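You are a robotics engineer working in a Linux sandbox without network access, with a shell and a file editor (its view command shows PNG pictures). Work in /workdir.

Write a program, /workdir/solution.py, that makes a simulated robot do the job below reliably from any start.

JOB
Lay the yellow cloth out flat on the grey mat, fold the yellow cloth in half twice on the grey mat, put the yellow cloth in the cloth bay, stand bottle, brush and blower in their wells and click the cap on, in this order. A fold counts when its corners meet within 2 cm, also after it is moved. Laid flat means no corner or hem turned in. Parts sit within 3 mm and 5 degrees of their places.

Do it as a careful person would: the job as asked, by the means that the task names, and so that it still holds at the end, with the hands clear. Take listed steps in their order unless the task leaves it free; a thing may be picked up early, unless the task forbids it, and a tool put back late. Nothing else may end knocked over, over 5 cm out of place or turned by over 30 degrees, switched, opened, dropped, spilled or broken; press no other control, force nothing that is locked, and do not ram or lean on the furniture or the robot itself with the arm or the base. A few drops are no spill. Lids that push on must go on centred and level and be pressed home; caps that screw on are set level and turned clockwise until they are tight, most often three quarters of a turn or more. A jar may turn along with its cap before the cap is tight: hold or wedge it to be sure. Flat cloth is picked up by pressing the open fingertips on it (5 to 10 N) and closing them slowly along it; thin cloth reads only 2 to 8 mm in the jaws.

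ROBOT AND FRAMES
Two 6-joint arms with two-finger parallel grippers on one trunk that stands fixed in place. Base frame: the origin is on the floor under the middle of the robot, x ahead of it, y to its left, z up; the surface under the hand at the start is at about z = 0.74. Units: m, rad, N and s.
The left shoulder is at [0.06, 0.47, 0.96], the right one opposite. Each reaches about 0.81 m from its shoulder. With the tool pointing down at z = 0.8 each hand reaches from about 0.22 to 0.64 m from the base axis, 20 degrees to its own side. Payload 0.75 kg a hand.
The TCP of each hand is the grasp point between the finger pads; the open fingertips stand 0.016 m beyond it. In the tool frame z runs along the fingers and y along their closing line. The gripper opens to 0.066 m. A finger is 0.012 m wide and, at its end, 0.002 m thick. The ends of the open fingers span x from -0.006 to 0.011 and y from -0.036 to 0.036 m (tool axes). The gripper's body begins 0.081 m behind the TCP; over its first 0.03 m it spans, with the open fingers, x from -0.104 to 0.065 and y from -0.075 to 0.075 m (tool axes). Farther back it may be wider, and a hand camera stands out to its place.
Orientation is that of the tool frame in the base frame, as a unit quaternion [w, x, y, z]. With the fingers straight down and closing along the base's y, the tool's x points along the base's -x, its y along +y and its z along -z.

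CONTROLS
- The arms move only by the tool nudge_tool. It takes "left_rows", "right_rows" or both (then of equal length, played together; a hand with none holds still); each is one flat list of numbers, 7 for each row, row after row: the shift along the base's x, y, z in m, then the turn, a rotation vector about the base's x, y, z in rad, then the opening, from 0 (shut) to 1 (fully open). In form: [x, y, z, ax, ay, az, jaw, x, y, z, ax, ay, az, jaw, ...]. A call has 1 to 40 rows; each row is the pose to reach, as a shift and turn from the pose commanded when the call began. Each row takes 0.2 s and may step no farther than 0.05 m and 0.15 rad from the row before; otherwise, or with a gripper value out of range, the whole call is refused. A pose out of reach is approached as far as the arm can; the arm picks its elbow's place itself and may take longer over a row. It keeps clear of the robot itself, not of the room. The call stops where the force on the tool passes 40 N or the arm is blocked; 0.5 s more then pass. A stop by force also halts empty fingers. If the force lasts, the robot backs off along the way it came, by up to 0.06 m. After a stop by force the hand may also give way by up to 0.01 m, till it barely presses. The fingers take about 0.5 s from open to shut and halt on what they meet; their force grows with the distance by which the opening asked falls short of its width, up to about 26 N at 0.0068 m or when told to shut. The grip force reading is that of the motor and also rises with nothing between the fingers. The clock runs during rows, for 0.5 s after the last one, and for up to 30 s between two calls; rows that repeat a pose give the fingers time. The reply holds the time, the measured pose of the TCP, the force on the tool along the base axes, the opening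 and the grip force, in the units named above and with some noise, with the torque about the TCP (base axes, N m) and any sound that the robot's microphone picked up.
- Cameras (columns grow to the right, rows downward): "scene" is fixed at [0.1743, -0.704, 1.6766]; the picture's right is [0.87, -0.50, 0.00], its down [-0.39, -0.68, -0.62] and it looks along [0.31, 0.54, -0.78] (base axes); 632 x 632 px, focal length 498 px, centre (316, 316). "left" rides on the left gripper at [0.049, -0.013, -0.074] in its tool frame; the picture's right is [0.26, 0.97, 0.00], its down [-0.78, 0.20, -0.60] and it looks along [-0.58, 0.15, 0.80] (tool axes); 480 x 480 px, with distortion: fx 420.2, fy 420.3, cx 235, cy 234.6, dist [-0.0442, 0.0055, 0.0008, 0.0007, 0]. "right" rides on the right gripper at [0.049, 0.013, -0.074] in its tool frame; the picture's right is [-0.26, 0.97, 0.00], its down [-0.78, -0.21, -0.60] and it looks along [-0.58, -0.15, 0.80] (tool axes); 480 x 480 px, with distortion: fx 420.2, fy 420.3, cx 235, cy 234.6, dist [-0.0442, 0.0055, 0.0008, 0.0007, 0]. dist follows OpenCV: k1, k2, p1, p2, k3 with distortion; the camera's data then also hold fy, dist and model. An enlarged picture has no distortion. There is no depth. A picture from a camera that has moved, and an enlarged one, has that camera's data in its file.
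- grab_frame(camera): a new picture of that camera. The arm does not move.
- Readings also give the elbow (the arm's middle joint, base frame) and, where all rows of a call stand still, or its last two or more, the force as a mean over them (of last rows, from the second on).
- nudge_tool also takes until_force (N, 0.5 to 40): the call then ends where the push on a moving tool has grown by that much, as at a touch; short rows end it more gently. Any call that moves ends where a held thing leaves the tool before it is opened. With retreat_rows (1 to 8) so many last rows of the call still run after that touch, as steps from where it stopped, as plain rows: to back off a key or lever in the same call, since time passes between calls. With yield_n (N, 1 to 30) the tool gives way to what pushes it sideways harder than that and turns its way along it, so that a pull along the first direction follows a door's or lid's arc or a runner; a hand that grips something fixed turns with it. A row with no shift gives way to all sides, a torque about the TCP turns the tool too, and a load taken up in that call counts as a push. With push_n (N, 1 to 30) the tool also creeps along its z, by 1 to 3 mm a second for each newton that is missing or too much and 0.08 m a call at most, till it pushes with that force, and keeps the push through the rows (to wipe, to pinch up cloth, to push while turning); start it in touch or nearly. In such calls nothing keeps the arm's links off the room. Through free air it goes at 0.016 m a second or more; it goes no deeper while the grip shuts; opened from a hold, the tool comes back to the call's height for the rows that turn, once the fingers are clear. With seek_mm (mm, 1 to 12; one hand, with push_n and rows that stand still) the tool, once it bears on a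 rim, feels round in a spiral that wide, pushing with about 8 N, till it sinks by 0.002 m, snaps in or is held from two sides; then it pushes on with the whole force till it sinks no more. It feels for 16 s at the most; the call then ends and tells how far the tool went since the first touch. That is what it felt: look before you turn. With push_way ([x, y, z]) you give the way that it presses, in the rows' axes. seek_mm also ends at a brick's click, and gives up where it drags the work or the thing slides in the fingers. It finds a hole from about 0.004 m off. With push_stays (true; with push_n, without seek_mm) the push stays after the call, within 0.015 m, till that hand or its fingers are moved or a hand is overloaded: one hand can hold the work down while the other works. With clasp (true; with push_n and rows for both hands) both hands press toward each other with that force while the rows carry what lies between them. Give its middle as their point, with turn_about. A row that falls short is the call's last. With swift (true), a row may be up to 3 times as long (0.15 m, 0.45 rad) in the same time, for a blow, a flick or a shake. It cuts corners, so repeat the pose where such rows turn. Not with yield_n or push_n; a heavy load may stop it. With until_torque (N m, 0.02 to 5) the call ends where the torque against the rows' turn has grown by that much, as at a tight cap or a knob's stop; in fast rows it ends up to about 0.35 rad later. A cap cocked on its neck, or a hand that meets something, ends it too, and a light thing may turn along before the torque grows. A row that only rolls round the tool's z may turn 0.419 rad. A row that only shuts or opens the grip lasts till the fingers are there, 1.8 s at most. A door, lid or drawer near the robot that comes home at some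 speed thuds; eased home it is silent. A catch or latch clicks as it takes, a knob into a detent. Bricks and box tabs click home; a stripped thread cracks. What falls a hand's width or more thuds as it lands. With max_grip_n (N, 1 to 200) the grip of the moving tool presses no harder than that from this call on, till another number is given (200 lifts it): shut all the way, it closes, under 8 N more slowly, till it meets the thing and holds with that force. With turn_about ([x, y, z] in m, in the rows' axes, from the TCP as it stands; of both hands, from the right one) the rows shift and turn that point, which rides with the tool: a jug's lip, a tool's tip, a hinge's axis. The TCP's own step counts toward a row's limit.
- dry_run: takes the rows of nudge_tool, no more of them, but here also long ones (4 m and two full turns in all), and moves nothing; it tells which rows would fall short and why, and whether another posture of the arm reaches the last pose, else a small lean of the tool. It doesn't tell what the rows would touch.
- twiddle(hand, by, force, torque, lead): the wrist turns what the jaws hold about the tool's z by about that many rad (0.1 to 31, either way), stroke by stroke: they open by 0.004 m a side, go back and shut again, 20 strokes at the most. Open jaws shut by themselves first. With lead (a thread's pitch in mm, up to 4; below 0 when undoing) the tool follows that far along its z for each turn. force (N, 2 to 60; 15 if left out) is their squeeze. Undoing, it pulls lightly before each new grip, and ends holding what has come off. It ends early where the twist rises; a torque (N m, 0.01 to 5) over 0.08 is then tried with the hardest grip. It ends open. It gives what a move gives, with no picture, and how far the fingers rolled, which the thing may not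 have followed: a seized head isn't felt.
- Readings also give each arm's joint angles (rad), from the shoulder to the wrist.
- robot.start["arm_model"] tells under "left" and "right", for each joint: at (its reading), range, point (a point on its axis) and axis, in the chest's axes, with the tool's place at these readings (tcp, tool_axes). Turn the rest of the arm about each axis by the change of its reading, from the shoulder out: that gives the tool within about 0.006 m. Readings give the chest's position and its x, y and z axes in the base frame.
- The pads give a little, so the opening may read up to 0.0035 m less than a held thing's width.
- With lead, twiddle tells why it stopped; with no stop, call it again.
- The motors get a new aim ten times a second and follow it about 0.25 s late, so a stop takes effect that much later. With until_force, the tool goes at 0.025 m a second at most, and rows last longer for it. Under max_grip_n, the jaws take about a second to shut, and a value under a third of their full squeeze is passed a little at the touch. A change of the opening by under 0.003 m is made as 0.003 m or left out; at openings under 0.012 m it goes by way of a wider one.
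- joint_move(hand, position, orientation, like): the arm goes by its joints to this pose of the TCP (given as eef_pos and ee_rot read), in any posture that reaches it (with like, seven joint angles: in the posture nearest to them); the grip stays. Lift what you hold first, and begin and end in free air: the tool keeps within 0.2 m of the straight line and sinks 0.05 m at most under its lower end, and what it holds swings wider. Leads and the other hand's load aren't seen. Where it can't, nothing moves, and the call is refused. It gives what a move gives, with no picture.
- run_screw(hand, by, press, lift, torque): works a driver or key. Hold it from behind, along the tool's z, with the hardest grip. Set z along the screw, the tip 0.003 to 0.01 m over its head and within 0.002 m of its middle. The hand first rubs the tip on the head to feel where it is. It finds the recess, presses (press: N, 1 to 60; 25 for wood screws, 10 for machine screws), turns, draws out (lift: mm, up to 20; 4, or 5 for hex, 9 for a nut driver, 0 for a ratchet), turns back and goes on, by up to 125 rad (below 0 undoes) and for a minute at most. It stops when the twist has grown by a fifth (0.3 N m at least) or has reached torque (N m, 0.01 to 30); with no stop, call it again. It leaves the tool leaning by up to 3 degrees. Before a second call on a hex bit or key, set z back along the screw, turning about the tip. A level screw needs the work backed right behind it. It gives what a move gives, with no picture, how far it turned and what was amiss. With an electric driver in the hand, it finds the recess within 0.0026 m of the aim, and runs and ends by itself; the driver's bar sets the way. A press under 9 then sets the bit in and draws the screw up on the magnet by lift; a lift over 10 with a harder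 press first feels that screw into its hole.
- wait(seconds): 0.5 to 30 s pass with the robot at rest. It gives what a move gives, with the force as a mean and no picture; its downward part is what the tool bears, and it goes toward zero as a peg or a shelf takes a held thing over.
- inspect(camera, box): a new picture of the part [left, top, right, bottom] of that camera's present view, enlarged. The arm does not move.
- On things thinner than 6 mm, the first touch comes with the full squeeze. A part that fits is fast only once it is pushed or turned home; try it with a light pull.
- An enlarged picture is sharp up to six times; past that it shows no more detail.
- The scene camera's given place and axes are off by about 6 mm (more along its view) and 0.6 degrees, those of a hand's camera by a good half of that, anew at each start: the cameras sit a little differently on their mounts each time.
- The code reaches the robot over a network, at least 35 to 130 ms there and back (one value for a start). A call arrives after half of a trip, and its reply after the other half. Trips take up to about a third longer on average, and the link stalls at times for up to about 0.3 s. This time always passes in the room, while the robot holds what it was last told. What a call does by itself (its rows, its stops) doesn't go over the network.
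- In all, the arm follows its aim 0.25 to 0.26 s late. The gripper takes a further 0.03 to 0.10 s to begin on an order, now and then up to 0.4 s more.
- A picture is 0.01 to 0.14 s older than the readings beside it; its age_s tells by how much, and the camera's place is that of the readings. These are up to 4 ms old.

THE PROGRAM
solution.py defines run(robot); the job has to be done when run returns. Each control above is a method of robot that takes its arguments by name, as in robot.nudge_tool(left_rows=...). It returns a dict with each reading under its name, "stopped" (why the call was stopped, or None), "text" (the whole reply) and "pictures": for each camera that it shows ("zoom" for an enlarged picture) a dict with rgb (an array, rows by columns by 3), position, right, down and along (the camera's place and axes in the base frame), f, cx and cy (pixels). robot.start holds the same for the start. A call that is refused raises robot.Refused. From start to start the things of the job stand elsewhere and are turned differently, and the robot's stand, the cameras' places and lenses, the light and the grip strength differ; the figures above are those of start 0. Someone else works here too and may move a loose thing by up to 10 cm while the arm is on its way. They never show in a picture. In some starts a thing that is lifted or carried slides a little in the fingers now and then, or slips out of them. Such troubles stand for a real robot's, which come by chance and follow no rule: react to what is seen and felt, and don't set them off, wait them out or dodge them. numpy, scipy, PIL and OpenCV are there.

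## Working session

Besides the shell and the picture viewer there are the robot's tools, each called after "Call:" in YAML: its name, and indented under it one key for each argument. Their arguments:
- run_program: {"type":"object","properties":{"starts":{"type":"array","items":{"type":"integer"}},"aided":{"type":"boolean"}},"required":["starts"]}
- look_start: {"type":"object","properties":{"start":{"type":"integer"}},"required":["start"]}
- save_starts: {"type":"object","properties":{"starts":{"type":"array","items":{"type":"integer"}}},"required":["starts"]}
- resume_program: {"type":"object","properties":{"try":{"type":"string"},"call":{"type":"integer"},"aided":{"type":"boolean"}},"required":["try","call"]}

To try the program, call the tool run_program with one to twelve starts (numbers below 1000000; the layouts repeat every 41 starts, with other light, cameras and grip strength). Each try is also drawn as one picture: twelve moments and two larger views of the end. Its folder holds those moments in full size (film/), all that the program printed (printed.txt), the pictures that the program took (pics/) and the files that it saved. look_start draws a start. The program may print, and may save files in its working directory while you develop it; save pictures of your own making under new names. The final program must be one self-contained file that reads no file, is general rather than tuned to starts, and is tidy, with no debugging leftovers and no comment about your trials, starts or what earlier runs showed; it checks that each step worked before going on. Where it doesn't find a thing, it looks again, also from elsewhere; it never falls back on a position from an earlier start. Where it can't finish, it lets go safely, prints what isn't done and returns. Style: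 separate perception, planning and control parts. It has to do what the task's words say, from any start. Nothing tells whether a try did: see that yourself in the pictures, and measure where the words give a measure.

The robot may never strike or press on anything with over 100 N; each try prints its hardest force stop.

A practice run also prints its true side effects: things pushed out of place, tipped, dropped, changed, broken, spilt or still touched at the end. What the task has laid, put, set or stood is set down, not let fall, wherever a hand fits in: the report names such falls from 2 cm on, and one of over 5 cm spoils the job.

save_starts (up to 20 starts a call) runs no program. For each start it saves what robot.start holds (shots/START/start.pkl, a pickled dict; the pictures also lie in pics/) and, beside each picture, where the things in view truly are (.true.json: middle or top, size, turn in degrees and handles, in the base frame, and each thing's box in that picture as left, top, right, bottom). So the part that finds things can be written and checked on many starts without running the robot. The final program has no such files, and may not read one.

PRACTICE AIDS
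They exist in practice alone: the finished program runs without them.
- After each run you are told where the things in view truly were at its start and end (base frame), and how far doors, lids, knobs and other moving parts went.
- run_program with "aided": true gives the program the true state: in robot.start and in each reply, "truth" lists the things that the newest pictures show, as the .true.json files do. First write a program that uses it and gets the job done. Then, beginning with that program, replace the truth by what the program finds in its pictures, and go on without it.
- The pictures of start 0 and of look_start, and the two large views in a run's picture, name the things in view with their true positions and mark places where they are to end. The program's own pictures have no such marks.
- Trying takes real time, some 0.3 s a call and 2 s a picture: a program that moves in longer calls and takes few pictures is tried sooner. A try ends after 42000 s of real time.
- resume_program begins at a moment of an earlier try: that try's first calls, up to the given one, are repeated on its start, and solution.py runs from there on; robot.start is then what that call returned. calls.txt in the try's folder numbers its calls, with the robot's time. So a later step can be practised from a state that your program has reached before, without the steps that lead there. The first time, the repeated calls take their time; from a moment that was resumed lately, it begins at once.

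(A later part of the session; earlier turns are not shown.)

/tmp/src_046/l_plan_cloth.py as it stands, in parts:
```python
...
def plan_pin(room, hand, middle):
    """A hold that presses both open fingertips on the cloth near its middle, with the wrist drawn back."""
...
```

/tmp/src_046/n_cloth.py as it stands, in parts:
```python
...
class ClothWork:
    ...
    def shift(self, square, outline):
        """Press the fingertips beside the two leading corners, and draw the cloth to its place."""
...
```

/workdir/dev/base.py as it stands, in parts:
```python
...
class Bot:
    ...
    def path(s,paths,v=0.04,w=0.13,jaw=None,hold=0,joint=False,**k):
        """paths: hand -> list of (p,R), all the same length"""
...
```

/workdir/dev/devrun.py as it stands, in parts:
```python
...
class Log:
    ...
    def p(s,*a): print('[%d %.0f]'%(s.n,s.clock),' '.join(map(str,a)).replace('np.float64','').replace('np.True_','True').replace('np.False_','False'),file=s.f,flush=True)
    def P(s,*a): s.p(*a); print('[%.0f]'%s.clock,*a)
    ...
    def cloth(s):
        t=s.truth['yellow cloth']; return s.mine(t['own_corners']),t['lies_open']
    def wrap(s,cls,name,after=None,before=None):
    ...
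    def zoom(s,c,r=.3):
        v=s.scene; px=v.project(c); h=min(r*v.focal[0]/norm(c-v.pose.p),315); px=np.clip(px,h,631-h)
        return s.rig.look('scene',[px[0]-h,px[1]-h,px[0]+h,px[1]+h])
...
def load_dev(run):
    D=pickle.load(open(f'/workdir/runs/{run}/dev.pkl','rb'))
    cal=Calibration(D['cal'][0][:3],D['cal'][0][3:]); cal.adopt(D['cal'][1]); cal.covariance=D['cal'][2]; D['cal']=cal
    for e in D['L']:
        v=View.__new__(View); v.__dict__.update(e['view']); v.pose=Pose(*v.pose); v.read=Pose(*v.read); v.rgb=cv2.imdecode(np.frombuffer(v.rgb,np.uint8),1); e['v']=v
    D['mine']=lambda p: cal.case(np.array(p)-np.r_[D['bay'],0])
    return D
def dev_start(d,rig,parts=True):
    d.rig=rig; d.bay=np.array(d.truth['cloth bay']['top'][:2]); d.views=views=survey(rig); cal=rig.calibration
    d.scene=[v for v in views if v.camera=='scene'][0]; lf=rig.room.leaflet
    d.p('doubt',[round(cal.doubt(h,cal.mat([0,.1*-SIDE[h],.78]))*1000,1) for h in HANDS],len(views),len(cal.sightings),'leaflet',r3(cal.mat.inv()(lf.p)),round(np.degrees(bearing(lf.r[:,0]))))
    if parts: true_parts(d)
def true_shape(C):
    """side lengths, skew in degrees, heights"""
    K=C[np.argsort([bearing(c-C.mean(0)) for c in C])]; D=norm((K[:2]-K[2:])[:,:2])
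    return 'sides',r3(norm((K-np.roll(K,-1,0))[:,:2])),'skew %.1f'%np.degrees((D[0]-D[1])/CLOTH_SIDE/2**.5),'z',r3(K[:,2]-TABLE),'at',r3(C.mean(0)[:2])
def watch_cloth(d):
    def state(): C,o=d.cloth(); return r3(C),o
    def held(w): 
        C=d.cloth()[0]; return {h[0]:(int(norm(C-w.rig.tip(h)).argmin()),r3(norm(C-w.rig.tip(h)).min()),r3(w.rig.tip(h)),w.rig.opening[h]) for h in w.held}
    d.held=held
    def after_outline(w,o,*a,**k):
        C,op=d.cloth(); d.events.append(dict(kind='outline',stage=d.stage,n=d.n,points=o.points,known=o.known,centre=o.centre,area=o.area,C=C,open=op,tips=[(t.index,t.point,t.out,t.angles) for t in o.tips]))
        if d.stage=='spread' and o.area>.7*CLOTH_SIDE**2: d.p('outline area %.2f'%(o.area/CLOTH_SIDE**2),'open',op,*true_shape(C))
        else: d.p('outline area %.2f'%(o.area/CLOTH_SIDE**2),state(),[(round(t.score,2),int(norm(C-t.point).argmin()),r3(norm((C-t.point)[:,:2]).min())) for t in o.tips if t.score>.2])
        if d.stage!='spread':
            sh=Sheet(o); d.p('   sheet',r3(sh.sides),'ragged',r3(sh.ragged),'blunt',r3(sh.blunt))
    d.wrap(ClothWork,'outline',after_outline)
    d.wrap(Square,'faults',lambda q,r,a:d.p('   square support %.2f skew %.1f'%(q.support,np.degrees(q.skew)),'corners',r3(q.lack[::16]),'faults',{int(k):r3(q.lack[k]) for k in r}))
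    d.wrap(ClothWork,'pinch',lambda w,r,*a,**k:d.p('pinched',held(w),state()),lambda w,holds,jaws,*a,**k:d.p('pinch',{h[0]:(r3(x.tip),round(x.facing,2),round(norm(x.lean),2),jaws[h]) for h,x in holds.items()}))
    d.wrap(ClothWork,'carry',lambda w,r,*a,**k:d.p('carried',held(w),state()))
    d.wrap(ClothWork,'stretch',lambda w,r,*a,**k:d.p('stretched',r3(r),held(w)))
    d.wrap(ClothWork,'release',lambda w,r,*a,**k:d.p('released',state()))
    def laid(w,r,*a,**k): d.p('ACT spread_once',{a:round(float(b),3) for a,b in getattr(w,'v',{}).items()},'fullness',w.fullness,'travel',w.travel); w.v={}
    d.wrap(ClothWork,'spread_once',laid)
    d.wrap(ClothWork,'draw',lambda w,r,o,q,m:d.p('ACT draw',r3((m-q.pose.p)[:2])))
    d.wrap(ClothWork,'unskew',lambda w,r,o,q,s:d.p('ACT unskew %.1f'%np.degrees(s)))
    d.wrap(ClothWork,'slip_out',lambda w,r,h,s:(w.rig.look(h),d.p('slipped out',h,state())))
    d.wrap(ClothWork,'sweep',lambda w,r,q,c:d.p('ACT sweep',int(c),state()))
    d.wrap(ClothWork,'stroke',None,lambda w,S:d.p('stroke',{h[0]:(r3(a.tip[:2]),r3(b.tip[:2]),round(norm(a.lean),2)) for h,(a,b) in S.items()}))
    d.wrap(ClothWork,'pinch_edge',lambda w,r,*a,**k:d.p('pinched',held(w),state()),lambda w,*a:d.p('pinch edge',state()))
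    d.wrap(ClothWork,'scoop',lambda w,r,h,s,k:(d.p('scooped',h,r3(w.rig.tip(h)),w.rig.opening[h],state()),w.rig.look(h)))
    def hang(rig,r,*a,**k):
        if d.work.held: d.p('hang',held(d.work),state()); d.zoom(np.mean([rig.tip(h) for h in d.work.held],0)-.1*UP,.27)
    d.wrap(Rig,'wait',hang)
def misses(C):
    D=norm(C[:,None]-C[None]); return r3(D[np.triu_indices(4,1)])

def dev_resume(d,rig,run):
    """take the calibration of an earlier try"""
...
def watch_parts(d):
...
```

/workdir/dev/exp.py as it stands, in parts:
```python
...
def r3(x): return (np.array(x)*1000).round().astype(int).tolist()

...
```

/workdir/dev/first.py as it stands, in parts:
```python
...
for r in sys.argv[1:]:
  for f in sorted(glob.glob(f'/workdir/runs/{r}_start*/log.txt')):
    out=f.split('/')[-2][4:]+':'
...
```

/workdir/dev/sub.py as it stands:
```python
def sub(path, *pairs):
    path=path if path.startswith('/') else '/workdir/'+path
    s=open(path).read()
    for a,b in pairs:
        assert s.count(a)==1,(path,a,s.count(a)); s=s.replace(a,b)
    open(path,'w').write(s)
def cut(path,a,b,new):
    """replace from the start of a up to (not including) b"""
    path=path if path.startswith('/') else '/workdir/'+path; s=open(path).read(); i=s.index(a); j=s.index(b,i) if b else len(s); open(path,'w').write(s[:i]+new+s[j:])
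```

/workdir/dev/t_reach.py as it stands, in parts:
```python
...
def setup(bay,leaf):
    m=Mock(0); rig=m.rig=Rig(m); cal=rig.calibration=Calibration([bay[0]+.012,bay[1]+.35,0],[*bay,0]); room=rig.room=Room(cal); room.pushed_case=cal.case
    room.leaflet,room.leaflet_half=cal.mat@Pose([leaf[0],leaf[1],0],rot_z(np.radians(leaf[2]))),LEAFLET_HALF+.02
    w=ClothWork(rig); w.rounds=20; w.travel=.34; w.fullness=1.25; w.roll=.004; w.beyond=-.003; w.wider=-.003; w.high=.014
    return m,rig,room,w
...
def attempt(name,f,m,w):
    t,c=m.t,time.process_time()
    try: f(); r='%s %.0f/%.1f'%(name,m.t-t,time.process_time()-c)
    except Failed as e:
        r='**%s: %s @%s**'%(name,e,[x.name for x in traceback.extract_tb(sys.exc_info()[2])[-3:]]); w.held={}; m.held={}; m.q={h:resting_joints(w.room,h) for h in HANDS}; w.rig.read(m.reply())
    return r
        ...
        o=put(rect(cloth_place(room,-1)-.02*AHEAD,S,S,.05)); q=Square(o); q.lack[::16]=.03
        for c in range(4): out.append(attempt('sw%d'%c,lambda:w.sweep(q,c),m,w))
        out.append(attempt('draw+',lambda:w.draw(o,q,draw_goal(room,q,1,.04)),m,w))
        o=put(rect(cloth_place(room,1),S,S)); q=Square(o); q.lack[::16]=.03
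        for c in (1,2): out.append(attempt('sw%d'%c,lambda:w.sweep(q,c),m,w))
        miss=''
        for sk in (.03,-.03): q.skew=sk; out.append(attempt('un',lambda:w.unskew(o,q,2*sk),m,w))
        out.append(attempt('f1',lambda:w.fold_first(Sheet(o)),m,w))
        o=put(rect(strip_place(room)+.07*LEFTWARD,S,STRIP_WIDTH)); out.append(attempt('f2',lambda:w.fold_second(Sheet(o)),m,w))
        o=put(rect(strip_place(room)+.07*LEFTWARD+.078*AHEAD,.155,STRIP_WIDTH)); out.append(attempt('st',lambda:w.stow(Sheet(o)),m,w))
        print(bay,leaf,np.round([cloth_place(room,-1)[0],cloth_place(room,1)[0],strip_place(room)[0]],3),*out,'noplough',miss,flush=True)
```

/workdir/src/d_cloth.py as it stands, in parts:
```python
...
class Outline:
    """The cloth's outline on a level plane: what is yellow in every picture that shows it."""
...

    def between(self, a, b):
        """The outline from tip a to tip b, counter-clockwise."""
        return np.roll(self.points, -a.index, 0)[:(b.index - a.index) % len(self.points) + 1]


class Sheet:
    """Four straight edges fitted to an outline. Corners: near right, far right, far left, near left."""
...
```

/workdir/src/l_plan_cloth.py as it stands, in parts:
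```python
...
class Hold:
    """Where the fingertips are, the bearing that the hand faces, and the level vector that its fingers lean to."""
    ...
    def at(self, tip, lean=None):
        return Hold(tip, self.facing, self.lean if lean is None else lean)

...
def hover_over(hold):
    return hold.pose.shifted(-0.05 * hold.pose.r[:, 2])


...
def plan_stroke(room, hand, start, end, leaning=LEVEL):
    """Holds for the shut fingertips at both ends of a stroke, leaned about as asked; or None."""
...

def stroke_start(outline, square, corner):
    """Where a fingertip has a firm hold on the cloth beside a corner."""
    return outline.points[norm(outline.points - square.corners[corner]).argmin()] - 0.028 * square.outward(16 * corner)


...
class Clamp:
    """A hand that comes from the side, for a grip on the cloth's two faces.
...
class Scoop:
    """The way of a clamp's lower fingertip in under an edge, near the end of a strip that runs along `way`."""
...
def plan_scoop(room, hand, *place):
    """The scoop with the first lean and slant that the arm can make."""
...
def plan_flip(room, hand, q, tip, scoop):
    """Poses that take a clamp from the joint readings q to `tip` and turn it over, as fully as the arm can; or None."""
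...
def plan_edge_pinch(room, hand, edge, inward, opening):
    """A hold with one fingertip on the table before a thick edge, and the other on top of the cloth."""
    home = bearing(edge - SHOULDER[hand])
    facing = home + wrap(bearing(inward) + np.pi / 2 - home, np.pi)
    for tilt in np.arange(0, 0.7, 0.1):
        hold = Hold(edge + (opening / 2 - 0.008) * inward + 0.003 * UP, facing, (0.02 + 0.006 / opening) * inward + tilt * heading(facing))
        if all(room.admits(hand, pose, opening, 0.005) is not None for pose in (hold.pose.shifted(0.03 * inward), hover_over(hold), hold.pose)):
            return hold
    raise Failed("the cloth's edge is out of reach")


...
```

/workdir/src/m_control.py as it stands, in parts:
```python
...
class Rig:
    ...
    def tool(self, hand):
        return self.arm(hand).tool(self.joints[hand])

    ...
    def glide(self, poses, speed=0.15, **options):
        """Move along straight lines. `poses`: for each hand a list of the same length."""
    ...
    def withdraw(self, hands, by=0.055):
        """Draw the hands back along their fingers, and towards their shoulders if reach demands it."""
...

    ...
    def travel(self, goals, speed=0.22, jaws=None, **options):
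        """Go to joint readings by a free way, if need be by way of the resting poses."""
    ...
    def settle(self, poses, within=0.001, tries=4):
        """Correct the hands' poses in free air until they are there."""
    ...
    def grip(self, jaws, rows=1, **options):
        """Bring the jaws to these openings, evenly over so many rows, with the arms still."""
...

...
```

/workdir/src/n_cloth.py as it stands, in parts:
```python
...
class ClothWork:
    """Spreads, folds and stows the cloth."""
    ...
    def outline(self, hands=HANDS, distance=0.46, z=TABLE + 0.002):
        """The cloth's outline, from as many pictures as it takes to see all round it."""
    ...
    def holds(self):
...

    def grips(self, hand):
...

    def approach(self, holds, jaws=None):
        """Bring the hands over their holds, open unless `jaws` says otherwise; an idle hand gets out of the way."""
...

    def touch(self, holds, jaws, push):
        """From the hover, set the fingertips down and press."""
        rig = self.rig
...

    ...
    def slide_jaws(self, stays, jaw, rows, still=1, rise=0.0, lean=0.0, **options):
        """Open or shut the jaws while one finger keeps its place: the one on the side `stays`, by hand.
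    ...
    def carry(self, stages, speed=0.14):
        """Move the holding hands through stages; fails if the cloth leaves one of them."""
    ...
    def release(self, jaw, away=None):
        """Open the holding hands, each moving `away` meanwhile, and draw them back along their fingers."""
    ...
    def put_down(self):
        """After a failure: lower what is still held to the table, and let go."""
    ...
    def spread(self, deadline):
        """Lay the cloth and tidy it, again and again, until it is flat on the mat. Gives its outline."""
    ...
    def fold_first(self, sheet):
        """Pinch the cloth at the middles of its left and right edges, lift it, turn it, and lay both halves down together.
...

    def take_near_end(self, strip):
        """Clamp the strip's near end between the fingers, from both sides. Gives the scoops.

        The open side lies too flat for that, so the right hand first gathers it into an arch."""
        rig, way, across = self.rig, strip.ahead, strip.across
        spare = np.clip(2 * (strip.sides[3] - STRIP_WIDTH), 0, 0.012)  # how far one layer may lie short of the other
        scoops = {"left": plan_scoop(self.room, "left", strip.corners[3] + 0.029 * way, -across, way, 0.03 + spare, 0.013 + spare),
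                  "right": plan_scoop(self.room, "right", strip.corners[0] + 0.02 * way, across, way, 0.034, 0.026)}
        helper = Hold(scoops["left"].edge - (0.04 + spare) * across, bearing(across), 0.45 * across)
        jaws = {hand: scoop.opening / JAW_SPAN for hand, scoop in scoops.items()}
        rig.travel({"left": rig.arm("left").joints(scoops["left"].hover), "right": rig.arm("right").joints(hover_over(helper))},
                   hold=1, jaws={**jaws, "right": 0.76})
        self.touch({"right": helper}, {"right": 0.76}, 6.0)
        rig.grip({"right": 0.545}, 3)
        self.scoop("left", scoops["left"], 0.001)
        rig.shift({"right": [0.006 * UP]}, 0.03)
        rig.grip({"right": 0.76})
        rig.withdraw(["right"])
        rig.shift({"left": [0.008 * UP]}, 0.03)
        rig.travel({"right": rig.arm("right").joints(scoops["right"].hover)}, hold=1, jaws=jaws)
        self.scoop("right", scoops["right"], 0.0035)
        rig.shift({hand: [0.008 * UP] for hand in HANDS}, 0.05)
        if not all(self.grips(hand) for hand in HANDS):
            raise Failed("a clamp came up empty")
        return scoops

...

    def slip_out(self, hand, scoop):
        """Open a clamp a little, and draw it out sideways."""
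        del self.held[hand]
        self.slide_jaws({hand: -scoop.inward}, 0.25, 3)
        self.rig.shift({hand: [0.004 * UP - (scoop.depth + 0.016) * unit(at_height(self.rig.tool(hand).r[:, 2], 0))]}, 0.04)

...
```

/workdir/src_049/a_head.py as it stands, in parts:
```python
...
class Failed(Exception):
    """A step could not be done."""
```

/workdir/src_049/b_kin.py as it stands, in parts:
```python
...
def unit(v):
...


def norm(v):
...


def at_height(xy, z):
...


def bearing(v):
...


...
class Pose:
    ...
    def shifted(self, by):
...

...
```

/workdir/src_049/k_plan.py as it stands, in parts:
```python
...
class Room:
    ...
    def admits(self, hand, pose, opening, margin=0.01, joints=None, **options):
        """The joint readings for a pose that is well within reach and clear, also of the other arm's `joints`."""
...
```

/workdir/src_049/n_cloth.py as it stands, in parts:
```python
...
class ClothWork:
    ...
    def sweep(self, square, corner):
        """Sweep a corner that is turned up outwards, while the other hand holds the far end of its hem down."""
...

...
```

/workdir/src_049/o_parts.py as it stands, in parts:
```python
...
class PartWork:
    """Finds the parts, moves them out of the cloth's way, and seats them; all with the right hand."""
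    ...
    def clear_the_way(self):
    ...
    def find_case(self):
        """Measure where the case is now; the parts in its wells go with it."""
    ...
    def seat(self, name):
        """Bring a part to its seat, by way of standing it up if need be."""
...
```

```bash
cd /workdir; grep -n "^def \|^class \|\"\"\"" dev/exp.py dev/base.py dev/jobs_old.py | cut -c1-170; for n in 004 005 006 007 008 009 010 011 012 013 014 015 016 017 018; do d=$(ls -d runs/${n}_* | head -1); echo "$d $(ls $d | tr '\n' ' ' | cut -c1-100)"; done; python - <<'E'
import pickle,sys; sys.path.insert(0,'/workdir/dev')
from devrun import *
D=load_dev('047_start39'); print(D['L'][-1]['truth']['yellow cloth'])
E
```

```text
dev/exp.py:1:"""helpers for experiments"""
dev/exp.py:5:class Dev:
dev/exp.py:40:        """calibrate, or take the calibration of an earlier run of this start when resuming"""
dev/exp.py:65:def at_tip(point,turn): return Pose(point-turn@TIP,turn)
dev/exp.py:66:def seed_of():
dev/exp.py:68:def pinch_turn(rig,h,g,closing,slop=(0,.2,-.2,.4,-.4,.6,-.6,.8,-.8)):
dev/exp.py:79:def pinch(d,h,g,R,jaw=.6,n=6,look=False,rows=8):
dev/exp.py:88:def turn_for(rig,h,g,facing,slop=(0,.2,-.2,.4,-.4,.6,-.6,.8,-.8,1.1,-1.1)):
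dev/exp.py:97:def pinch2(d,G,jaw=.6,n=6,look=False,rows=8):
dev/exp.py:105:def wend(rig,h,poses):
dev/exp.py:106:    """joint-space path through poses"""
dev/exp.py:112:def r3(x): return (np.array(x)*1000).round().astype(int).tolist()
dev/exp.py:114:def park(rig,h): return rig.arm(h).joints(Pose([.36,-.42*SIDE[h],1.05],tool_turn(0,0)))
dev/exp.py:117:def holdp(rig,h,p,facing,t=.3):
dev/exp.py:122:def gap(rig): return norm(rig.tip('left')-rig.tip('right'))
dev/exp.py:123:def in_tool(d,h,k): return r3(d.rig.tool(h).inv()(d.cloth()[0][k])-TIP)
dev/exp.py:124:def lay_curve(n=8,p=1.45):
dev/exp.py:126:def tilted(rig,h,p,facing,t=0.):
dev/exp.py:131:def lean(R,direction,angle):
dev/exp.py:132:    """lean the tool so that its fingers point towards a level direction"""
dev/exp.py:134:def pinch3(d,G,jaw,n=6,look=False,rows=4):
dev/exp.py:144:def hold(rig,h,p,facing,ln=(0,0,0)):
dev/exp.py:145:    """tip at p; ln: level vector the fingers lean to (length = angle); leans more where reach needs it"""
dev/exp.py:151:def pinch4(d,G,jaw,n=6,look=False,rows=4,shift=None):
dev/exp.py:152:    """shift: level move of each hand while closing"""
dev/exp.py:163:class Cyl:
dev/exp.py:169:def part_of(n,t,mine,case):
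dev/exp.py:175:def true_parts(d):
dev/exp.py:179:def leaning(f,ln): return rot_exp(np.cross(ln,UP))@tool_turn(f)
dev/exp.py:180:def hold2(rig,h,p,f,ln=np.zeros(3),margin=.012,opening=.025):
dev/exp.py:186:def arc(rig,h,e,f0,f1,height,l0,n=10):
dev/exp.py:189:def lean_of(R): v=at_height(R[:,2],0); return unit(v)*np.arcsin(min(1,norm(v)))
dev/exp.py:190:def lay(rig,h,e,way,f,length,travel,l1,p=1.8,n=8,z0=None):
dev/exp.py:191:    """from above e-travel*way down to e; the fingers end leaning l1"""
dev/base.py:1:"""development helpers: kinematics and plain motion"""
dev/base.py:8:def Rz(a): c,s=np.cos(a),np.sin(a); return np.array([[c,-s,0],[s,c,0],[0,0,1.]])
dev/base.py:9:def Ry(a): c,s=np.cos(a),np.sin(a); return np.array([[c,0,s],[0,1.,0],[-s,0,c]])
dev/base.py:10:def Rx(a): c,s=np.cos(a),np.sin(a); return np.array([[1.,0,0],[0,c,-s],[0,s,c]])
dev/base.py:11:def joints(hand,r):
dev/base.py:13:def fk(hand,q):
dev/base.py:17:def ik(hand,p,R,like=None):
dev/base.py:34:def toolR(az=0.,tilt=0.,roll=0.):
dev/base.py:35:    """tool tilted outwards along azimuth az; roll about the vertical sense"""
dev/base.py:37:def pose(hand,r):
dev/base.py:39:class Bot:
dev/base.py:52:        """paths: hand -> list of (p,R), all the same length"""
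dev/base.py:98:def camR(h):
dev/base.py:101:def look_pose(h,target,R,dist):
dev/jobs_old.py:1:def begin(src=None):
dev/jobs_old.py:10:def rel():
dev/jobs_old.py:12:def f1(o=None):
dev/jobs_old.py:14:def f2(o=None):
dev/jobs_old.py:16:def st(o=None):
dev/jobs_old.py:18:def level_hold(hand,point,facing,opening,lean=LEVEL):
dev/jobs_old.py:19:    """fingertips level; jaws close across facing"""
dev/jobs_old.py:30:def any_hand(point,facing,opening):
dev/jobs_old.py:33:def mirror(v,way): return v-2*(v@way)*way
dev/jobs_old.py:34:def finger_side(hold,way): return np.sign(hold.pose.r[:,1]@way)
dev/jobs_old.py:35:def jaw_slide(plans,rows,still=1,rise=0.):
dev/jobs_old.py:36:    """plans: hand -> (way to the finger that stays, last jaw, added lean at the end)"""
dev/jobs_old.py:46:def drag2(points,goals,push=4.):
dev/jobs_old.py:49:def strip_state():
dev/jobs_old.py:56:def both_look(): [rig.look(h) for h in HANDS]
dev/jobs_old.py:58:def clamp(tip,az,lean,rel): return Hold(tip,az+rel,lean*heading(az))
dev/jobs_old.py:59:def face(hand,edge,inward,way,by,z,opening,beta,lean=.8):
dev/jobs_old.py:60:    """parameters of a clamp whose lower fingertip is `by` inside the edge"""
dev/jobs_old.py:63:def scoop(hand,edge,inward,way,opening=.03,depth=.012,sink=.003,beta=.15,lean=.8,come=True,before=.016,skim=.001):
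dev/jobs_old.py:75:def flip_poses(A,B,n=16,more=.3,apex=.5,power=1.3):
dev/jobs_old.py:76:    """A, B: clamp parameters"""
dev/jobs_old.py:83:def plan_flip(room,hand,q,A,tip,inward,way,beta0,**kw):
dev/jobs_old.py:92:def facefold(sh,C,T,show,width=.05,gather=.014,inset=.04,push=6.,beta=.15,opening=.03,depth=.012,high=.012,stop=None,**kw):
dev/jobs_old.py:93:    """C: moving corners by hand, T(): targets"""
dev/jobs_old.py:107:def params(h):
dev/jobs_old.py:109:def turn_over(sh,T,show,tail,beta=.15,depth={'left':.012,'right':.02},high=.02,pull=LEVEL,wide=.02,cut=13,**kw):
runs/004_start0 calls.txt film film.png pics printed.txt solution.py 
runs/005_start2 calls.txt film film.png log.pkl pics printed.txt solution.py 
runs/006_start2 calls.txt film film.png pics printed.txt rec.pkl solution.py 
runs/007_start20 calls.txt film film.png log.pkl log.txt m.png pics printed.txt solution.py 
runs/008_start20 calls.txt film film.png log.pkl log.txt m.png pics printed.txt solution.py 
runs/009_start3 calls.txt film film.png log.pkl log.txt m.png pics printed.txt solution.py 
runs/010_start16 calls.txt film film.png log.pkl log.txt m.png pics printed.txt solution.py 
runs/011_start2 calls.txt film film.png log.pkl log.txt m.png pics printed.txt solution.py 
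runs/012_start2 calls.txt film film.png log.pkl log.txt m.png pics printed.txt solution.py 
runs/013_start2 calls.txt film film.png log.pkl log.txt m.png pics printed.txt solution.py 
runs/014_start2 calls.txt film film.png log.pkl log.txt m.png pics printed.txt solution.py 
runs/015_start2 calls.txt film film.png log.pkl log.txt m.png pics printed.txt solution.py 
runs/016_start2 calls.txt film film.png log.pkl log.txt m.png pics printed.txt solution.py 
runs/017_start2 calls.txt film film.png log.pkl log.txt m.png pics printed.txt solution.py 
runs/018_start2 calls.txt film film.png log.pkl log.txt m.png pics printed.txt solution.py 
{'name': 'yellow cloth', 'centre': [0.416, -0.508, 0.757], 'corners': [[0.341, -0.431, 0.758], [0.343, -0.588, 0.753], [0.494, -0.588, 0.755], [0.5, -0.433, 0.753]], 'top_z': 0.776, 'own_corners': [[0.486, -0.432, 0.753], [0.484, -0.433, 0.755], [0.5, -0.433, 0.753], [0.485, -0.438, 0.758]], 'lies_open': 0.26}
```

```bash
cd /workdir; cat > /tmp/e.py <<'E'
import sys; sys.path.insert(0,'/workdir/dev')
from sub import *
sub('src/d_cloth.py',
('''    def between(self, a, b):''','''    def offset(self, point, outward, reach=0.02):
        """How far outside of a point the outline runs, over `reach` to each side of it; None if it is not seen there."""
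        offsets = (self.points[self.known] - point if self.found else np.zeros((0, 3))) @ np.column_stack([outward, np.cross(UP, outward)])
        near = (np.abs(offsets) < [0.028, reach]).all(1)
        return np.median(offsets[near, 0]) if near.sum() > 0.5 * reach / self.CELL else None

    def corner(self, guess, a, b):
        """Where the edges that face the directions a and b meet, near a guess; None if they are not seen there."""
        offsets = [self.offset(guess - 0.03 * other, outward) for outward, other in ((a, b), (b, a))]
        return None if None in offsets else guess + offsets[0] * a + offsets[1] * b

    def between(self, a, b):'''))
sub('src/l_plan_cloth.py',
("    for tilt in np.arange(0, 0.7, 0.1):\n        hold = Hold(edge","    for tilt in sorted(np.arange(-0.5, 0.7, 0.1), key=abs):\n        hold = Hold(edge"),
('''def flip_poses(''','''def plan_lean_over(room, hand, tip, scoop):
    """The pose of a clamp like that of a scoop, with its fingertips at a point; leaned as far as the arm can."""
    for lean, slant in product((0.8, 0.7, 0.6), (0.15, 0.0, 0.3, -0.15, -0.3)):
        pose = Clamp(tip, bearing(np.cos(slant) * scoop.inward - np.sin(slant) * scoop.way), lean,
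                     np.sign(np.cross(scoop.inward, scoop.way)[2]) * np.pi / 2).pose
        if room.admits(hand, pose, 0.004, 0.0) is not None:
            return pose
    raise Failed("the cloth's edge is out of reach")


def flip_poses('''))
cut('src/n_cloth.py',"    def take_near_end(","    def slip_out(",'''    def close_look(self, *hands, z=TABLE + 0.004):
        return Outline([self.rig.look(hand) for hand in hands], self.calibration, z)

    def clamp_corner(self, strip):
        """Clamp both layers of the strip's open near corner with the left hand. Gives the scoop, and where the corner is.

        They lie too flat for that, so the right hand first gathers them into an arch."""
        rig, way, across, corner = self.rig, strip.ahead, strip.across, strip.corners[3]
        spare = np.clip(2 * (strip.sides[3] - STRIP_WIDTH), 0, 0.012)  # how far one layer may lie short of the other
        for look in (True, False):
            scoop = plan_scoop(self.room, "left", corner + self.inset * way, -across, way, 0.03 + spare, self.depth + spare)
            helper = Hold(scoop.edge - (0.027 + scoop.depth) * across, bearing(across), 0.45 * across)
            if look:
                rig.travel({"left": rig.arm("left").joints(scoop.hover), "right": rig.arm("right").joints(hover_over(helper))},
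                           hold=1, jaws={"left": scoop.opening / JAW_SPAN, "right": 1.0})
                corner = self.close_look("right").corner(corner, -way, across)
                if corner is None:
                    raise Failed("the cloth is no longer there")
        self.touch({"right": helper}, {"right": 0.76}, 6.0)
        rig.grip({"right": 0.545}, 3)
        self.scoop("left", scoop, 0.001)
        rig.shift({"right": [0.006 * UP]}, 0.03)
        rig.grip({"right": 1.0})
        rig.withdraw(["right"])
        if not self.grips("left"):
            raise Failed("a clamp came up empty")
        seen = self.close_look("right", z=TABLE + 0.006).corner(corner, -way, across)
        self.v = dict(first=corner - strip.corners[3], second=LEVEL if seen is None else seen - corner)
        return scoop, corner if seen is None else seen

    def fold_second(self, outline):
        """Turn the strip's near end over on to its far end, with a clamp on each side."""
        rig, strip = self.rig, Sheet(outline)
        way, across = strip.ahead, strip.across
        goal = outline.corner(strip.corners[2], way, across)
        goal = strip.corners[2] if goal is None else goal
        left, corner = self.clamp_corner(strip)
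        tail = at_height(corner - rig.tip("left"), 0)
        right = Scoop(strip.corners[0] + 0.024 * way, across, way, 0.036, 0.03)
        self.pinch_edge("right", right.edge, across, right.opening / JAW_SPAN)
        if not self.grips("right"):
            raise Failed("a pinch came up empty")
        apart = (rig.tip("left") - rig.tip("right")) @ across
        rig.glide({"left": [rig.tool("left").shifted(0.008 * UP)],
                   "right": [plan_lean_over(self.room, "right", rig.tip("right") + 0.012 * UP - self.taut * across, right)]}, 0.06)
        far = at_height(goal + (tail @ way + self.beyond) * way - (tail @ across - self.wider) * across, TABLE + self.high)
        line = rig.tip("right") - rig.tip("left")
        for back in np.arange(0, 0.04, 0.012):
            tips = {"left": far - back * way}
            tips["right"] = at_height(tips["left"] + (line @ across + 0.002) * across - (line @ way) * way, TABLE + 0.022)
            joints = {hand: rig.arm(hand).joints(rig.tool(hand).shifted(-back * way), rig.joints[hand]) for hand in HANDS}
            flips = {hand: joints[hand] is not None and plan_flip(self.room, hand, joints[hand], tips[hand], scoop)
                     for hand, scoop in zip(HANDS, (left, right))}
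            if all(flips.values()):
                break
        else:
            raise Failed("the strip's far end is out of reach")
        self.v.update(back=back, tail=tail @ np.column_stack([way, across]), apart=apart, goal=goal - strip.corners[2])
        if back:
            rig.shift({hand: [-back * way] for hand in HANDS}, 0.05)
        rig.glide({hand: poses[:13] for hand, poses in flips.items()}, 0.1)
        moved = self.creep(outline, goal - 0.055 * across, way, back) * way
        rig.glide({hand: [pose.shifted(moved) for pose in poses[13:]] for hand, poses in flips.items()}, 0.06)
        rig.settle({hand: poses[-1].shifted(moved) for hand, poses in flips.items()}, 0.0015, 2)
        self.let_out(left, right)
        self.middle = strip.centre + CLOTH_SIDE / 4 * way

    def creep(self, outline, point, way, back):
        """How far the edge at a point has crept along `way` since the outline was seen, but for being drawn back."""
        offsets = outline.offset(point, way, 0.035), self.close_look("left").offset(point - (back + 0.008) * way, way, 0.035)
        return -0.008 + (0 if None in offsets else offsets[1] - offsets[0])

''')
cut('src/n_cloth.py',"    def slip_out(",None,'''    def let_out(self, left, right):
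        """Take the clamps out one by one, while the other hand keeps the cloth from following."""
        rig = self.rig
        place = rig.tip("left") + 0.016 * left.inward
        self.slip_out("left", left, 0.004)
        rig.shift({"left": [0.022 * UP]}, 0.08, {"left": 0.0})
        rig.shift({"left": [at_height(place - back * left.way - rig.tip("left"), 0) for back in (0, 0.01, 0.02)]}, 0.08)
        rig.shift({"left": [(TABLE - rig.tip("left")[2]) * UP]}, 0.06)
        self.slip_out("right", right, 0.022)
        rig.shift({hand: [0.028 * UP] for hand in HANDS}, 0.06)
        rig.withdraw(HANDS, 0.03)

    def slip_out(self, hand, scoop, rise):
        """Open a clamp a little, and draw it out sideways."""
        del self.held[hand]
        self.slide_jaws({hand: -scoop.inward}, 0.25, 3)
        self.rig.shift({hand: [rise * UP - (scoop.depth + 0.016) * unit(at_height(self.rig.tool(hand).r[:, 2], 0))]}, 0.04)

    def pinch_edge(self, hand, edge, inward, jaw):
        """Press one fingertip on the cloth and keep it there, while the other pushes the edge against it."""
        self.approach({hand: plan_edge_pinch(self.room, hand, edge, inward, jaw * JAW_SPAN)})
        offset = self.close_look(hand, z=TABLE + 0.008).offset(edge, -inward, 0.012)
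        if offset is None:
            raise Failed("the cloth is no longer there")
        self.touch({hand: plan_edge_pinch(self.room, hand, edge - offset * inward, inward, jaw * JAW_SPAN)}, {hand: jaw}, 7.0)
        self.slide_jaws({hand: inward}, 0.0, 7, still=2, lean=0.2)
        self.held[hand] = 0.0

    # ------------------------------------------------------------------------------------------ stowing
    def clamp_square(self, square):
        """Clamp all layers of the folded cloth at its right edge, while the left hand holds it down."""
        rig, edge = self.rig, (square.corners[0] + square.corners[1]) / 2 + self.along * square.ahead
        scoop = plan_scoop(self.room, "right", edge, square.across, square.ahead, 0.048, 0.026)
        pin = plan_pin(self.room, "left", edge + 0.11 * square.across, -0.3 * square.across)
        rig.travel({"right": rig.arm("right").joints(scoop.hover), "left": rig.arm("left").joints(hover_over(pin))},
                   hold=1, jaws={"right": scoop.opening / JAW_SPAN, "left": 0.0})
        if self.close_look("right").offset(edge, -square.across, 0.04) is None:
            raise Failed("the cloth is no longer there")
        self.touch({"left": pin}, {"left": 0.0}, 5.0)
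        self.scoop("right", scoop, 0.001)
        rig.withdraw(["left"], 0.08)
        if not self.grips("right"):
            raise Failed("a clamp came up empty")

    def stow(self, square):
        """Take the folded cloth by its right edge, and draw it over the case's wall into the bay."""
        case = self.room.case
        self.clamp_square(square)
        hold = self.holds()["right"]
        end = Hold(case.p, hold.facing + wrap(bearing(case.r[:, 1]) - bearing(square.across)))
        top, last = CASE_TOP + self.low, -0.054
        way = ((0.15, top, 0.7), (0.06, top, 0.7), (0.01, CASE_TOP + 0.03, 0.6), (last + 0.015, CASE_TOP + 0.005, 0.5), (last, BAY_FLOOR + 0.012, 0.4))
        self.carry([{"right": hold.at(hold.tip - 0.03 * square.across + 0.02 * UP)}]
                   + [{"right": end.at(case([self.along, y, z]), lean * case.r[:, 1])} for y, z, lean in way], 0.08)
        self.release(0.35, {"right": -0.006 * case.r[:, 1] + 0.004 * UP})
        self.middle = case([0, 0, TABLE])
''')
sub('src/l_plan_cloth.py',('''def stroke_start(''','''def plan_pin(room, hand, point, leaning):
    """A hold for the shut fingertips to keep the cloth down with."""
    stroke = plan_stroke(room, hand, point, point + 1e-4 * LEFTWARD, leaning)
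    if stroke is None:
        raise Failed("the cloth is out of reach")
    return stroke[0]


def stroke_start('''))
sub('dev/devrun.py',
("""    d.wrap(ClothWork,'slip_out',lambda w,r,h,s:(w.rig.look(h),d.p('slipped out',h,state())))
    d.wrap(ClothWork,'sweep',lambda w,r,q,c:d.p('ACT sweep',int(c),state()))
""","""    d.wrap(ClothWork,'slip_out',lambda w,r,h,s,rise:(w.rig.look(h),d.p('slipped out',h,state())))
"""),(",'fullness',w.fullness,'travel',w.travel)",")"))
E
python /tmp/e.py
cat > dev/jobs.py <<'E'
def setup(parts=False):
    global w
    robot.rig=rig
    if parts: watch_parts(d)
    w=d.work=ClothWork(rig); watch_cloth(d)
    w.lead=-.003; w.beyond=-.003; w.wider=.001; w.high=.014; w.inset=.029; w.depth=.013; w.taut=.005; w.along=0.; w.low=.035
    def after(q,r,a): d.p('   true corners',[tuple(r3(np.array(corner_truth(q,p)))) for p in (0,16,32,48)],'long',long_sign(q))
    d.wrap(Square,'faults',after)
def begin(parts=False):
    global pw
    dev_start(d,rig,False); setup(parts)
    pw=PartWork(rig,d.views); os.environ.get('MOCK') or pw.clear_the_way(); d.p('cleared')
def resume(run,parts=False):
    global pw
    dev_resume(d,rig,run); setup(parts); pw=PartWork(rig,[]); w.middle=at_height(d.cloth()[0].mean(0),TABLE)
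def pairs(sh):
    """far and near corner pairs of a strip, lower one first"""
    K=d.cloth()[0]; order=np.argsort(K@sh.ahead); return [p[np.argsort(K[p,2])] for p in (order[2:],order[:2])]
def f1(o):
    d.stage='f1'; C0=d.cloth()[0]; w.fold_first(Sheet(o)); o=w.outline(distance=.38); sh=Sheet(o); K=d.cloth()[0]; R=np.array([sh.ahead,sh.across,UP]).T
    d.P('f1 lead',w.lead,'top-bottom far/near',*[r3((K[p[1]]-K[p[0]])@R) for p in pairs(sh)],'sheet',r3(sh.sides),r3(sh.ragged),r3(sh.blunt),d.n); return o,max(norm(K[p[0]]-K[p[1]]) for p in pairs(sh))
def f2(o,verbose=False):
    d.stage='f2'; sh=Sheet(o); far,near=pairs(sh); K0=d.cloth()[0]; R=np.array([sh.ahead,sh.across,UP]).T; say=d.P if verbose else d.p
    def show(what):
        K=d.cloth()[0]; m=K[far].mean(0)*[1,1,0]+[0,0,TABLE]; say(what,'far',r3((K[far]-m)@R),'near',r3((K[near]-m)@R),'near-tip',r3((K[near]-rig.tip('left'))@R),[rig.opening[h] for h in HANDS])
    def creep(*a):
        r=ClothWork.creep(w,*a); rig.look('right'); d.zoom(sh.corners[2],.12); show('late'); moved=at_height((d.cloth()[0]-K0)[far].mean(0),0)+w.v['back']*sh.ahead
        d.events.append(dict(kind='late',n=d.n,corners=sh.corners,moved=moved,C=d.cloth()[0],far=far)); say('far end moved',r3(moved@R),'seen',r3(r)); return r
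    def let_out(*a):
        [rig.look(h) for h in HANDS]; d.zoom(rig.tip('left')-.06*AHEAD-.06*LEFTWARD,.17); show('down'); ClothWork.let_out(w,*a); rig.look('left'); show('out')
    def clamp_corner(strip):
        r=ClothWork.clamp_corner(w,strip); rig.look('left'); K=d.cloth()[0]; say('clamped: near-seen',r3((K[near]-r[1])@R),'moved',r3((K-K0)[near]@R),'near-tip',r3((K[near]-rig.tip('left'))@R),rig.opening['left']); return r
    w.creep=creep; w.let_out=let_out; w.clamp_corner=clamp_corner
    w.fold_second(o); o=w.outline(distance=.3); K=d.cloth()[0]; sh=Sheet(o); d.zoom(o.centre,.13); d.far,d.near=far,near
    d.P('f2',{a:r3(b) for a,b in w.v.items()},'max',max(misses(K)),'near-far',r3((K[near].mean(0)-K[far].mean(0))@R),'sheet',r3(sh.sides),r3(sh.ragged),r3(sh.blunt),d.n); return o,max(misses(K))/1000
def st(o):
    d.stage='st'; pw.find_case(); K0=d.cloth()[0]; w.stow(Sheet(o)); o=w.outline(['right'],.3,BAY_FLOOR+.004); K=d.cloth()[0]; z=np.argsort(K0[:,2]); z=np.r_[d.far,d.near] if hasattr(d,'far') else z
    d.P('st max',max(misses(K)),'change',r3((K-K[z[0]]-K0+K0[z[0]])[z[1:]]),r3(rig.room.case.inv()(K).mean(0)),'outline',r3(rig.room.case.inv()(o.points)[:,:2].min(0)),r3(rig.room.case.inv()(o.points)[:,:2].max(0)),d.n); rig.room.bay_filled=True; return o
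def guarded(f,*a):
    try: return f(*a)
    except Failed as e:
        d.P('FAILED',d.stage,e,[x.name for x in traceback.extract_tb(sys.exc_info()[2])[1:] if 'devrun' not in x.filename][-4:])
        try: w.put_down()
        except Failed as e2: d.P('put down failed',e2); w.release(.6)
def corner_truth(q,place):
    C=d.cloth()[0]; c=C[norm(C-q.rim[place]).argmin()]; return c[2]-TABLE,norm((c-q.rim[place])[:2])
def long_sign(q):
    C=d.cloth()[0]; return 1 if norm(q.corners-C[0]).argmin()%2==0 else -1
def flat(limit):
    d.stage='spread'; t=d.clock; o=w.spread(limit); d.P('FLAT after %d'%(d.clock-t),d.cloth()[1],*true_shape(d.cloth()[0]),d.n); return o
def parts(limit=9999):
    d.stage='parts'
    for n in PROFILES:
        if d.clock>limit: break
        try: pw.seat(n)
        except Failed as e: d.P('PART FAILED',n,e); break
E
python - <<'E'
import sys; sys.path.insert(0,'/workdir/dev')
from sub import *
sub('dev/t_reach.py',("w.rounds=20; w.travel=.34; w.fullness=1.25; w.roll=.004; w.beyond=-.003; w.wider=-.003; w.high=.014","w.lead=-.003; w.beyond=-.003; w.wider=.001; w.high=.014; w.inset=.029; w.depth=.013; w.taut=.005; w.along=0.; w.low=.035"),
("        for c in range(4): out.append(attempt('sw%d'%c,lambda:w.sweep(q,c),m,w))\n",""),("        for c in (1,2): out.append(attempt('sw%d'%c,lambda:w.sweep(q,c),m,w))\n",""),("w.fold_second(Sheet(o))","w.fold_second(o)"),(",'noplough',miss",""))
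E
cd dev; timeout 500 python t_reach.py 0125 0 2>&1 | cut -c1-400; cat exp.py | sed -n 1,4p; sed -n 169,178p exp.py
```

```text
(0.473, -0.47) (0.26, 0, 0) [0.451 0.472 0.445] flip 20/0.9 [0.612 0.068] lay 23/0.7 draw+ 14/0.3 un 11/0.2 un 13/0.3 f1 23/0.6 f2 57/1.3 st 28/0.3
(0.423, -0.42) (0.26, 0, 0) [0.401 0.465 0.44 ] flip 21/0.8 [0.612 0.103] lay 23/0.8 draw+ 18/0.2 un 13/0.2 un 13/0.2 f1 27/0.6 f2 57/1.1 st 27/0.3
(0.423, -0.52) (0.26, 0, 0) [0.401 0.435 0.44 ] flip 21/0.8 [0.597 0.018] lay 23/0.8 draw+ 14/0.3 un 11/0.2 un 14/0.3 f1 24/0.6 f2 57/1.2 st 28/0.4
(0.473, -0.37) (0.26, 0, 0) [0.451 0.515 0.445] flip 21/0.9 [0.612 0.103] lay 23/0.7 draw+ 19/0.3 un 12/0.2 un 14/0.2 f1 23/0.5 f2 56/1.1 st 27/0.4
"""helpers for experiments"""
import sys,time; sys.path.insert(0,'/workdir/dev')
from lib import *
from PIL import Image
def part_of(n,t,mine,case):
    c=mine(t['centre']); h=t['size'][2]
    if t['tilt']<30: return Part(n,Pose(c-h/2*UP,np.eye(3)))
    if t['tilt']>150: return Part(n,Pose(c-h/2*UP,np.eye(3))).reversed()
    a=heading(np.radians(t['yaw']-90)); a*=np.sign(a@(c-case.p)); R=rot_z(bearing(a))@rot_y(np.pi/2)
    return Part(n,Pose(c-h/2*a,R))
def true_parts(d):
    for n,f in FULL.items():
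        if f in d.truth: d.rig.room.parts[n]=part_of(n,d.truth[f],d.mine,d.rig.calibration.case)
LEANS=[np.zeros(3)]+[size*heading(a) for size in np.arange(.08,1.1,.08) for a in np.arange(12)*np.pi/6]
```

```bash
cd /workdir/runs; grep -H "FLAT" 047_*/log.txt 048_*/log.txt 049_*/log.txt | sed 's/\/log.txt//; s/_start/_/' | cut -c1-150; sed -n '110,130p' 047_start3/calls.txt | cut -c1-120
```

```text
047_17:[170 300] FLAT after 231 0.99 sides [307, 304, 313, 316] skew 2.5 z [1, 17, 8, 1] at [455, -139]
047_27:[155 312] FLAT after 171 0.97 sides [307, 312, 305, 309] skew 0.9 z [1, 4, 6, 11] at [420, -146]
047_3:[107 197] FLAT after 128 0.98 sides [312, 310, 314, 315] skew 1.4 z [5, 4, 4, 3] at [478, -62]
047_39:[181 316] FLAT after 250 0.99 sides [314, 312, 306, 311] skew 1.7 z [4, 8, 1, 1] at [397, -136]
047_9:[156 273] FLAT after 201 0.97 sides [309, 309, 314, 307] skew 2.1 z [4, 11, 1, 1] at [415, -58]
048_0:[189 356] FLAT after 260 0.91 sides [260, 318, 274, 297] skew -0.8 z [11, 3, 2, 32] at [496, -87]
048_10:[105 191] FLAT after 125 0.98 sides [300, 313, 313, 310] skew 1.5 z [7, 10, 1, 5] at [462, -60]
048_12:[158 296] FLAT after 262 0.99 sides [313, 313, 310, 314] skew -0.5 z [3, 1, 4, 2] at [466, -86]
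048_13:[166 290] FLAT after 223 0.97 sides [313, 312, 310, 314] skew 1.2 z [3, 7, 4, 3] at [478, -84]
048_2:[210 354] FLAT after 288 0.99 sides [309, 316, 316, 307] skew -1.9 z [15, 3, 2, 1] at [478, -92]
049_12:[199 393] FLAT after 359 0.97 sides [314, 306, 300, 308] skew -2.6 z [6, 5, 10, 13] at [469, -89]
110 206.2 s nudge_tool
111 207.2 s nudge_tool
112 208.4 s nudge_tool
113 209.7 s nudge_tool
114 216.5 s nudge_tool
115 217.9 s nudge_tool
116 223.2 s nudge_tool
117 224.6 s wait
118 224.7 s inspect
119 228.7 s nudge_tool
120 230.0 s nudge_tool
121 231.9 s nudge_tool
122 235.8 s nudge_tool
123 239.0 s nudge_tool
124 239.2 s grab_frame
125 239.4 s grab_frame
126 241.6 s nudge_tool
127 241.7 s grab_frame
128 246.1 s nudge_tool
129 249.2 s nudge_tool
130 250.6 s nudge_tool
```

```bash
cd /workdir; cat > queue/3_a.py <<'E'
resume('047_start3')
o=flat(9999); o,e=f1(o); o,e=f2(o,True); st(o)
E
```

```text
(no output)
```

Call:
resume_program:
  try: "047_start3"
  call: 107
  aided: true

```text
start 3: the program ran to its end; ended at 340 s after 97 calls; force stops 0; side effects: none; picture: runs/050_start3/film.png
truly, at the start (base frame, m): yellow cloth middle [0.528, 0.272, 0.758], its own corners [[0.437, 0.341, 0.745], [0.431, 0.246, 0.741], [0.608, 0.191, 0.742], [0.555, 0.381, 0.741]], 24% lying open; cloth bay top [0.473, -0.42, 0.752], turned -90.0 degrees; screen cleaner bottle middle [0.318, -0.313, 0.799], turned 10.0 degrees; red vent brush middle [0.304, -0.456, 0.79], turned 25.0 degrees; black dust blower middle [0.329, -0.515, 0.798], turned -90.0 degrees; blue spray cap middle [0.329, -0.39, 0.762], turned -90.0 degrees; cleaning board middle [0.467, -0.42, 0.744], turned -90.0 degrees; blue cleaning case middle [0.502, -0.42, 0.762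], turned -90.0 degrees
truly, at the end (base frame, m): yellow cloth middle [0.525, -0.068, 0.746], its own corners [[0.601, -0.014, 0.741], [0.599, 0.002, 0.742], [0.59, 0.023, 0.741], [0.591, 0.015, 0.752]], 27% lying open; grey mat top [0.485, -0.07, 0.74], turned -90.0 degrees; cloth bay top [0.473, -0.42, 0.752], turned -90.0 degrees; screen cleaner bottle middle [0.367, -0.596, 0.791], turned -36.0 degrees; red vent brush middle [0.304, -0.456, 0.79], turned 25.0 degrees; black dust blower middle [0.329, -0.515, 0.798], turned -90.0 degrees; blue spray cap middle [0.329, -0.39, 0.762], turned -90.0 degrees; blue cleaning case middle [0.502, -0.42, 0.762], turned -90.0 degrees; cleaning board middle [0.467, -0.42, 0.744], turned -90.0 degrees; white lead plug middle [0.596, -0.593, 0.752], turned 0.0 degrees; grey lead plug middle [0.583, -0.653, 0.752], turned -2.0 degrees; white lead middle [0.69, -0.593, 0.751]; leaflet middle [0.752, -0.041, 0.873], turned -93.0 degrees; grey lead middle [0.69, -0.653, 0.751]; blue lead plug middle [0.553, -0.708, 0.752], turned -4.0 degrees; lead board middle [0.69, -0.648, 0.744], turned -90.0 degrees
/workdir/queue/3_a.py 22:37:59
[224] FLAT after 27 0.98 sides [313, 313, 316, 316] skew -0.9 z [4, 4, 3, 4] at [476, -60] 22
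[264] f1 lead -0.003 top-bottom far/near [-3, 15, 2] [2, 10, 4] sheet [323, 166, 314, 145] 6 [6, 9, 3, 1] 42
[290] clamped: near-seen [[7, -3, 6], [7, -3, 21]] moved [[9, 7, 5], [8, -2, 16]] near-tip [[-16, 16, -1], [-16, 16, 14]] 0.0025
[310] late far [[1, -8, 1], [-1, 8, 3]] near [[-47, 1, 95], [-49, 15, 97]] near-tip [[11, 3, 20], [8, 17, 22]] [0.0025, 0.0025]
[310] far end moved [1, -5, 0] seen -4
[314] down far [[1, -8, 1], [-1, 8, 3]] near [[-10, 9, 28], [-18, 22, 29]] near-tip [[19, 11, 13], [11, 25, 14]] [0.0025, 0.0025]
[328] out far [[1, -8, 1], [-1, 8, 2]] near [[-8, 21, 12], [-8, 30, 1]] near-tip [[31, 17, -27], [30, 25, -38]] [0.0, 0.0165]
[336] f2 {'first': [1, 3, 0], 'second': [0, 0, 0], 'back': 0, 'tail': [-23, 19], 'apart': 103, 'goal': [1, 2, 0]} max 39 near-far [-8, 26, 5] sheet [165, 187, 156, 154] 13 [2, 18, 0, 8] 95
[340] ERR [('job.py', 2), ('jobs.py', 37), ('o_parts.py', 245), ('o_parts.py', 29), ('o_parts.py', 26), ('e_parts.py', 123)] KeyError('right')
real 1149
```

```bash
cd /workdir/runs; for n in 021 022 023 024 025 026 027 028 030 031 032 033 034 035 036 037 038 039 040 041 042 043 050; do d=$(ls -d ${n}_* | head -1); echo "$n $(head -1 $d/printed.txt | awk '{print $2}') $(tail -1 $d/printed.txt) $(head -1 $d/calls.txt | cut -c1-20) .. $(tail -1 $d/calls.txt | cut -c1-14)"; done; uptime; nproc
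```

```text
021 08:04:52 real 1 1 4.1 s nudge_tool .. 65 102.9 s gra
022 08:05:29 real 1 1 4.1 s nudge_tool .. 65 102.9 s gra
023 08:06:13 real 948 1 4.1 s nudge_tool .. 119 219.1 s gr
024 08:30:53 real 1 1 4.1 s nudge_tool .. 91 147.7 s gra
025 08:33:44 real 860 1 4.1 s nudge_tool .. 141 227.3 s gr
026 08:52:56 real 289 1 4.1 s nudge_tool .. 121 185.9 s gr
027 08:59:35 real 339 1 4.1 s nudge_tool .. 121 181.0 s gr
028 09:09:03 real 1047 1 4.1 s nudge_tool .. 142 231.2 s gr
030 11:59:07 real 421 1 4.1 s nudge_tool .. 112 188.0 s gr
031 12:15:42 real 188 1 4.1 s nudge_tool .. 133 214.0 s gr
032 12:20:48 real 1 1 4.1 s nudge_tool .. 91 147.6 s gra
033 12:21:32 real 95 1 4.1 s nudge_tool .. 110 171.7 s gr
034 12:36:49 real 1 1 4.1 s nudge_tool .. 65 102.9 s gra
035 12:39:56 real 220 1 4.1 s nudge_tool .. 104 143.7 s gr
036 12:46:55 real 87 1 4.1 s nudge_tool .. 104 172.0 s gr
037 12:50:40 real 13 1 4.1 s nudge_tool .. 110 176.6 s gr
038 12:51:38 real 237 1 4.1 s nudge_tool .. 141 218.4 s gr
039 12:58:00 real 89 1 4.1 s nudge_tool .. 120 192.2 s gr
040 13:13:33 real 322 1 4.1 s nudge_tool .. 128 190.2 s gr
041 13:26:39 real 180 1 4.1 s nudge_tool .. 146 215.8 s gr
042 13:36:05 real 293 1 4.1 s nudge_tool .. 147 213.9 s gr
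043 13:47:12 real 424 1 4.1 s nudge_tool .. 155 216.6 s gr
050 22:37:59 real 1149 1 4.7 s nudge_tool .. 204 339.8 s gr
 22:58:15 up 20:59,  0 users,  load average: 0.04, 0.05, 0.00
2
```

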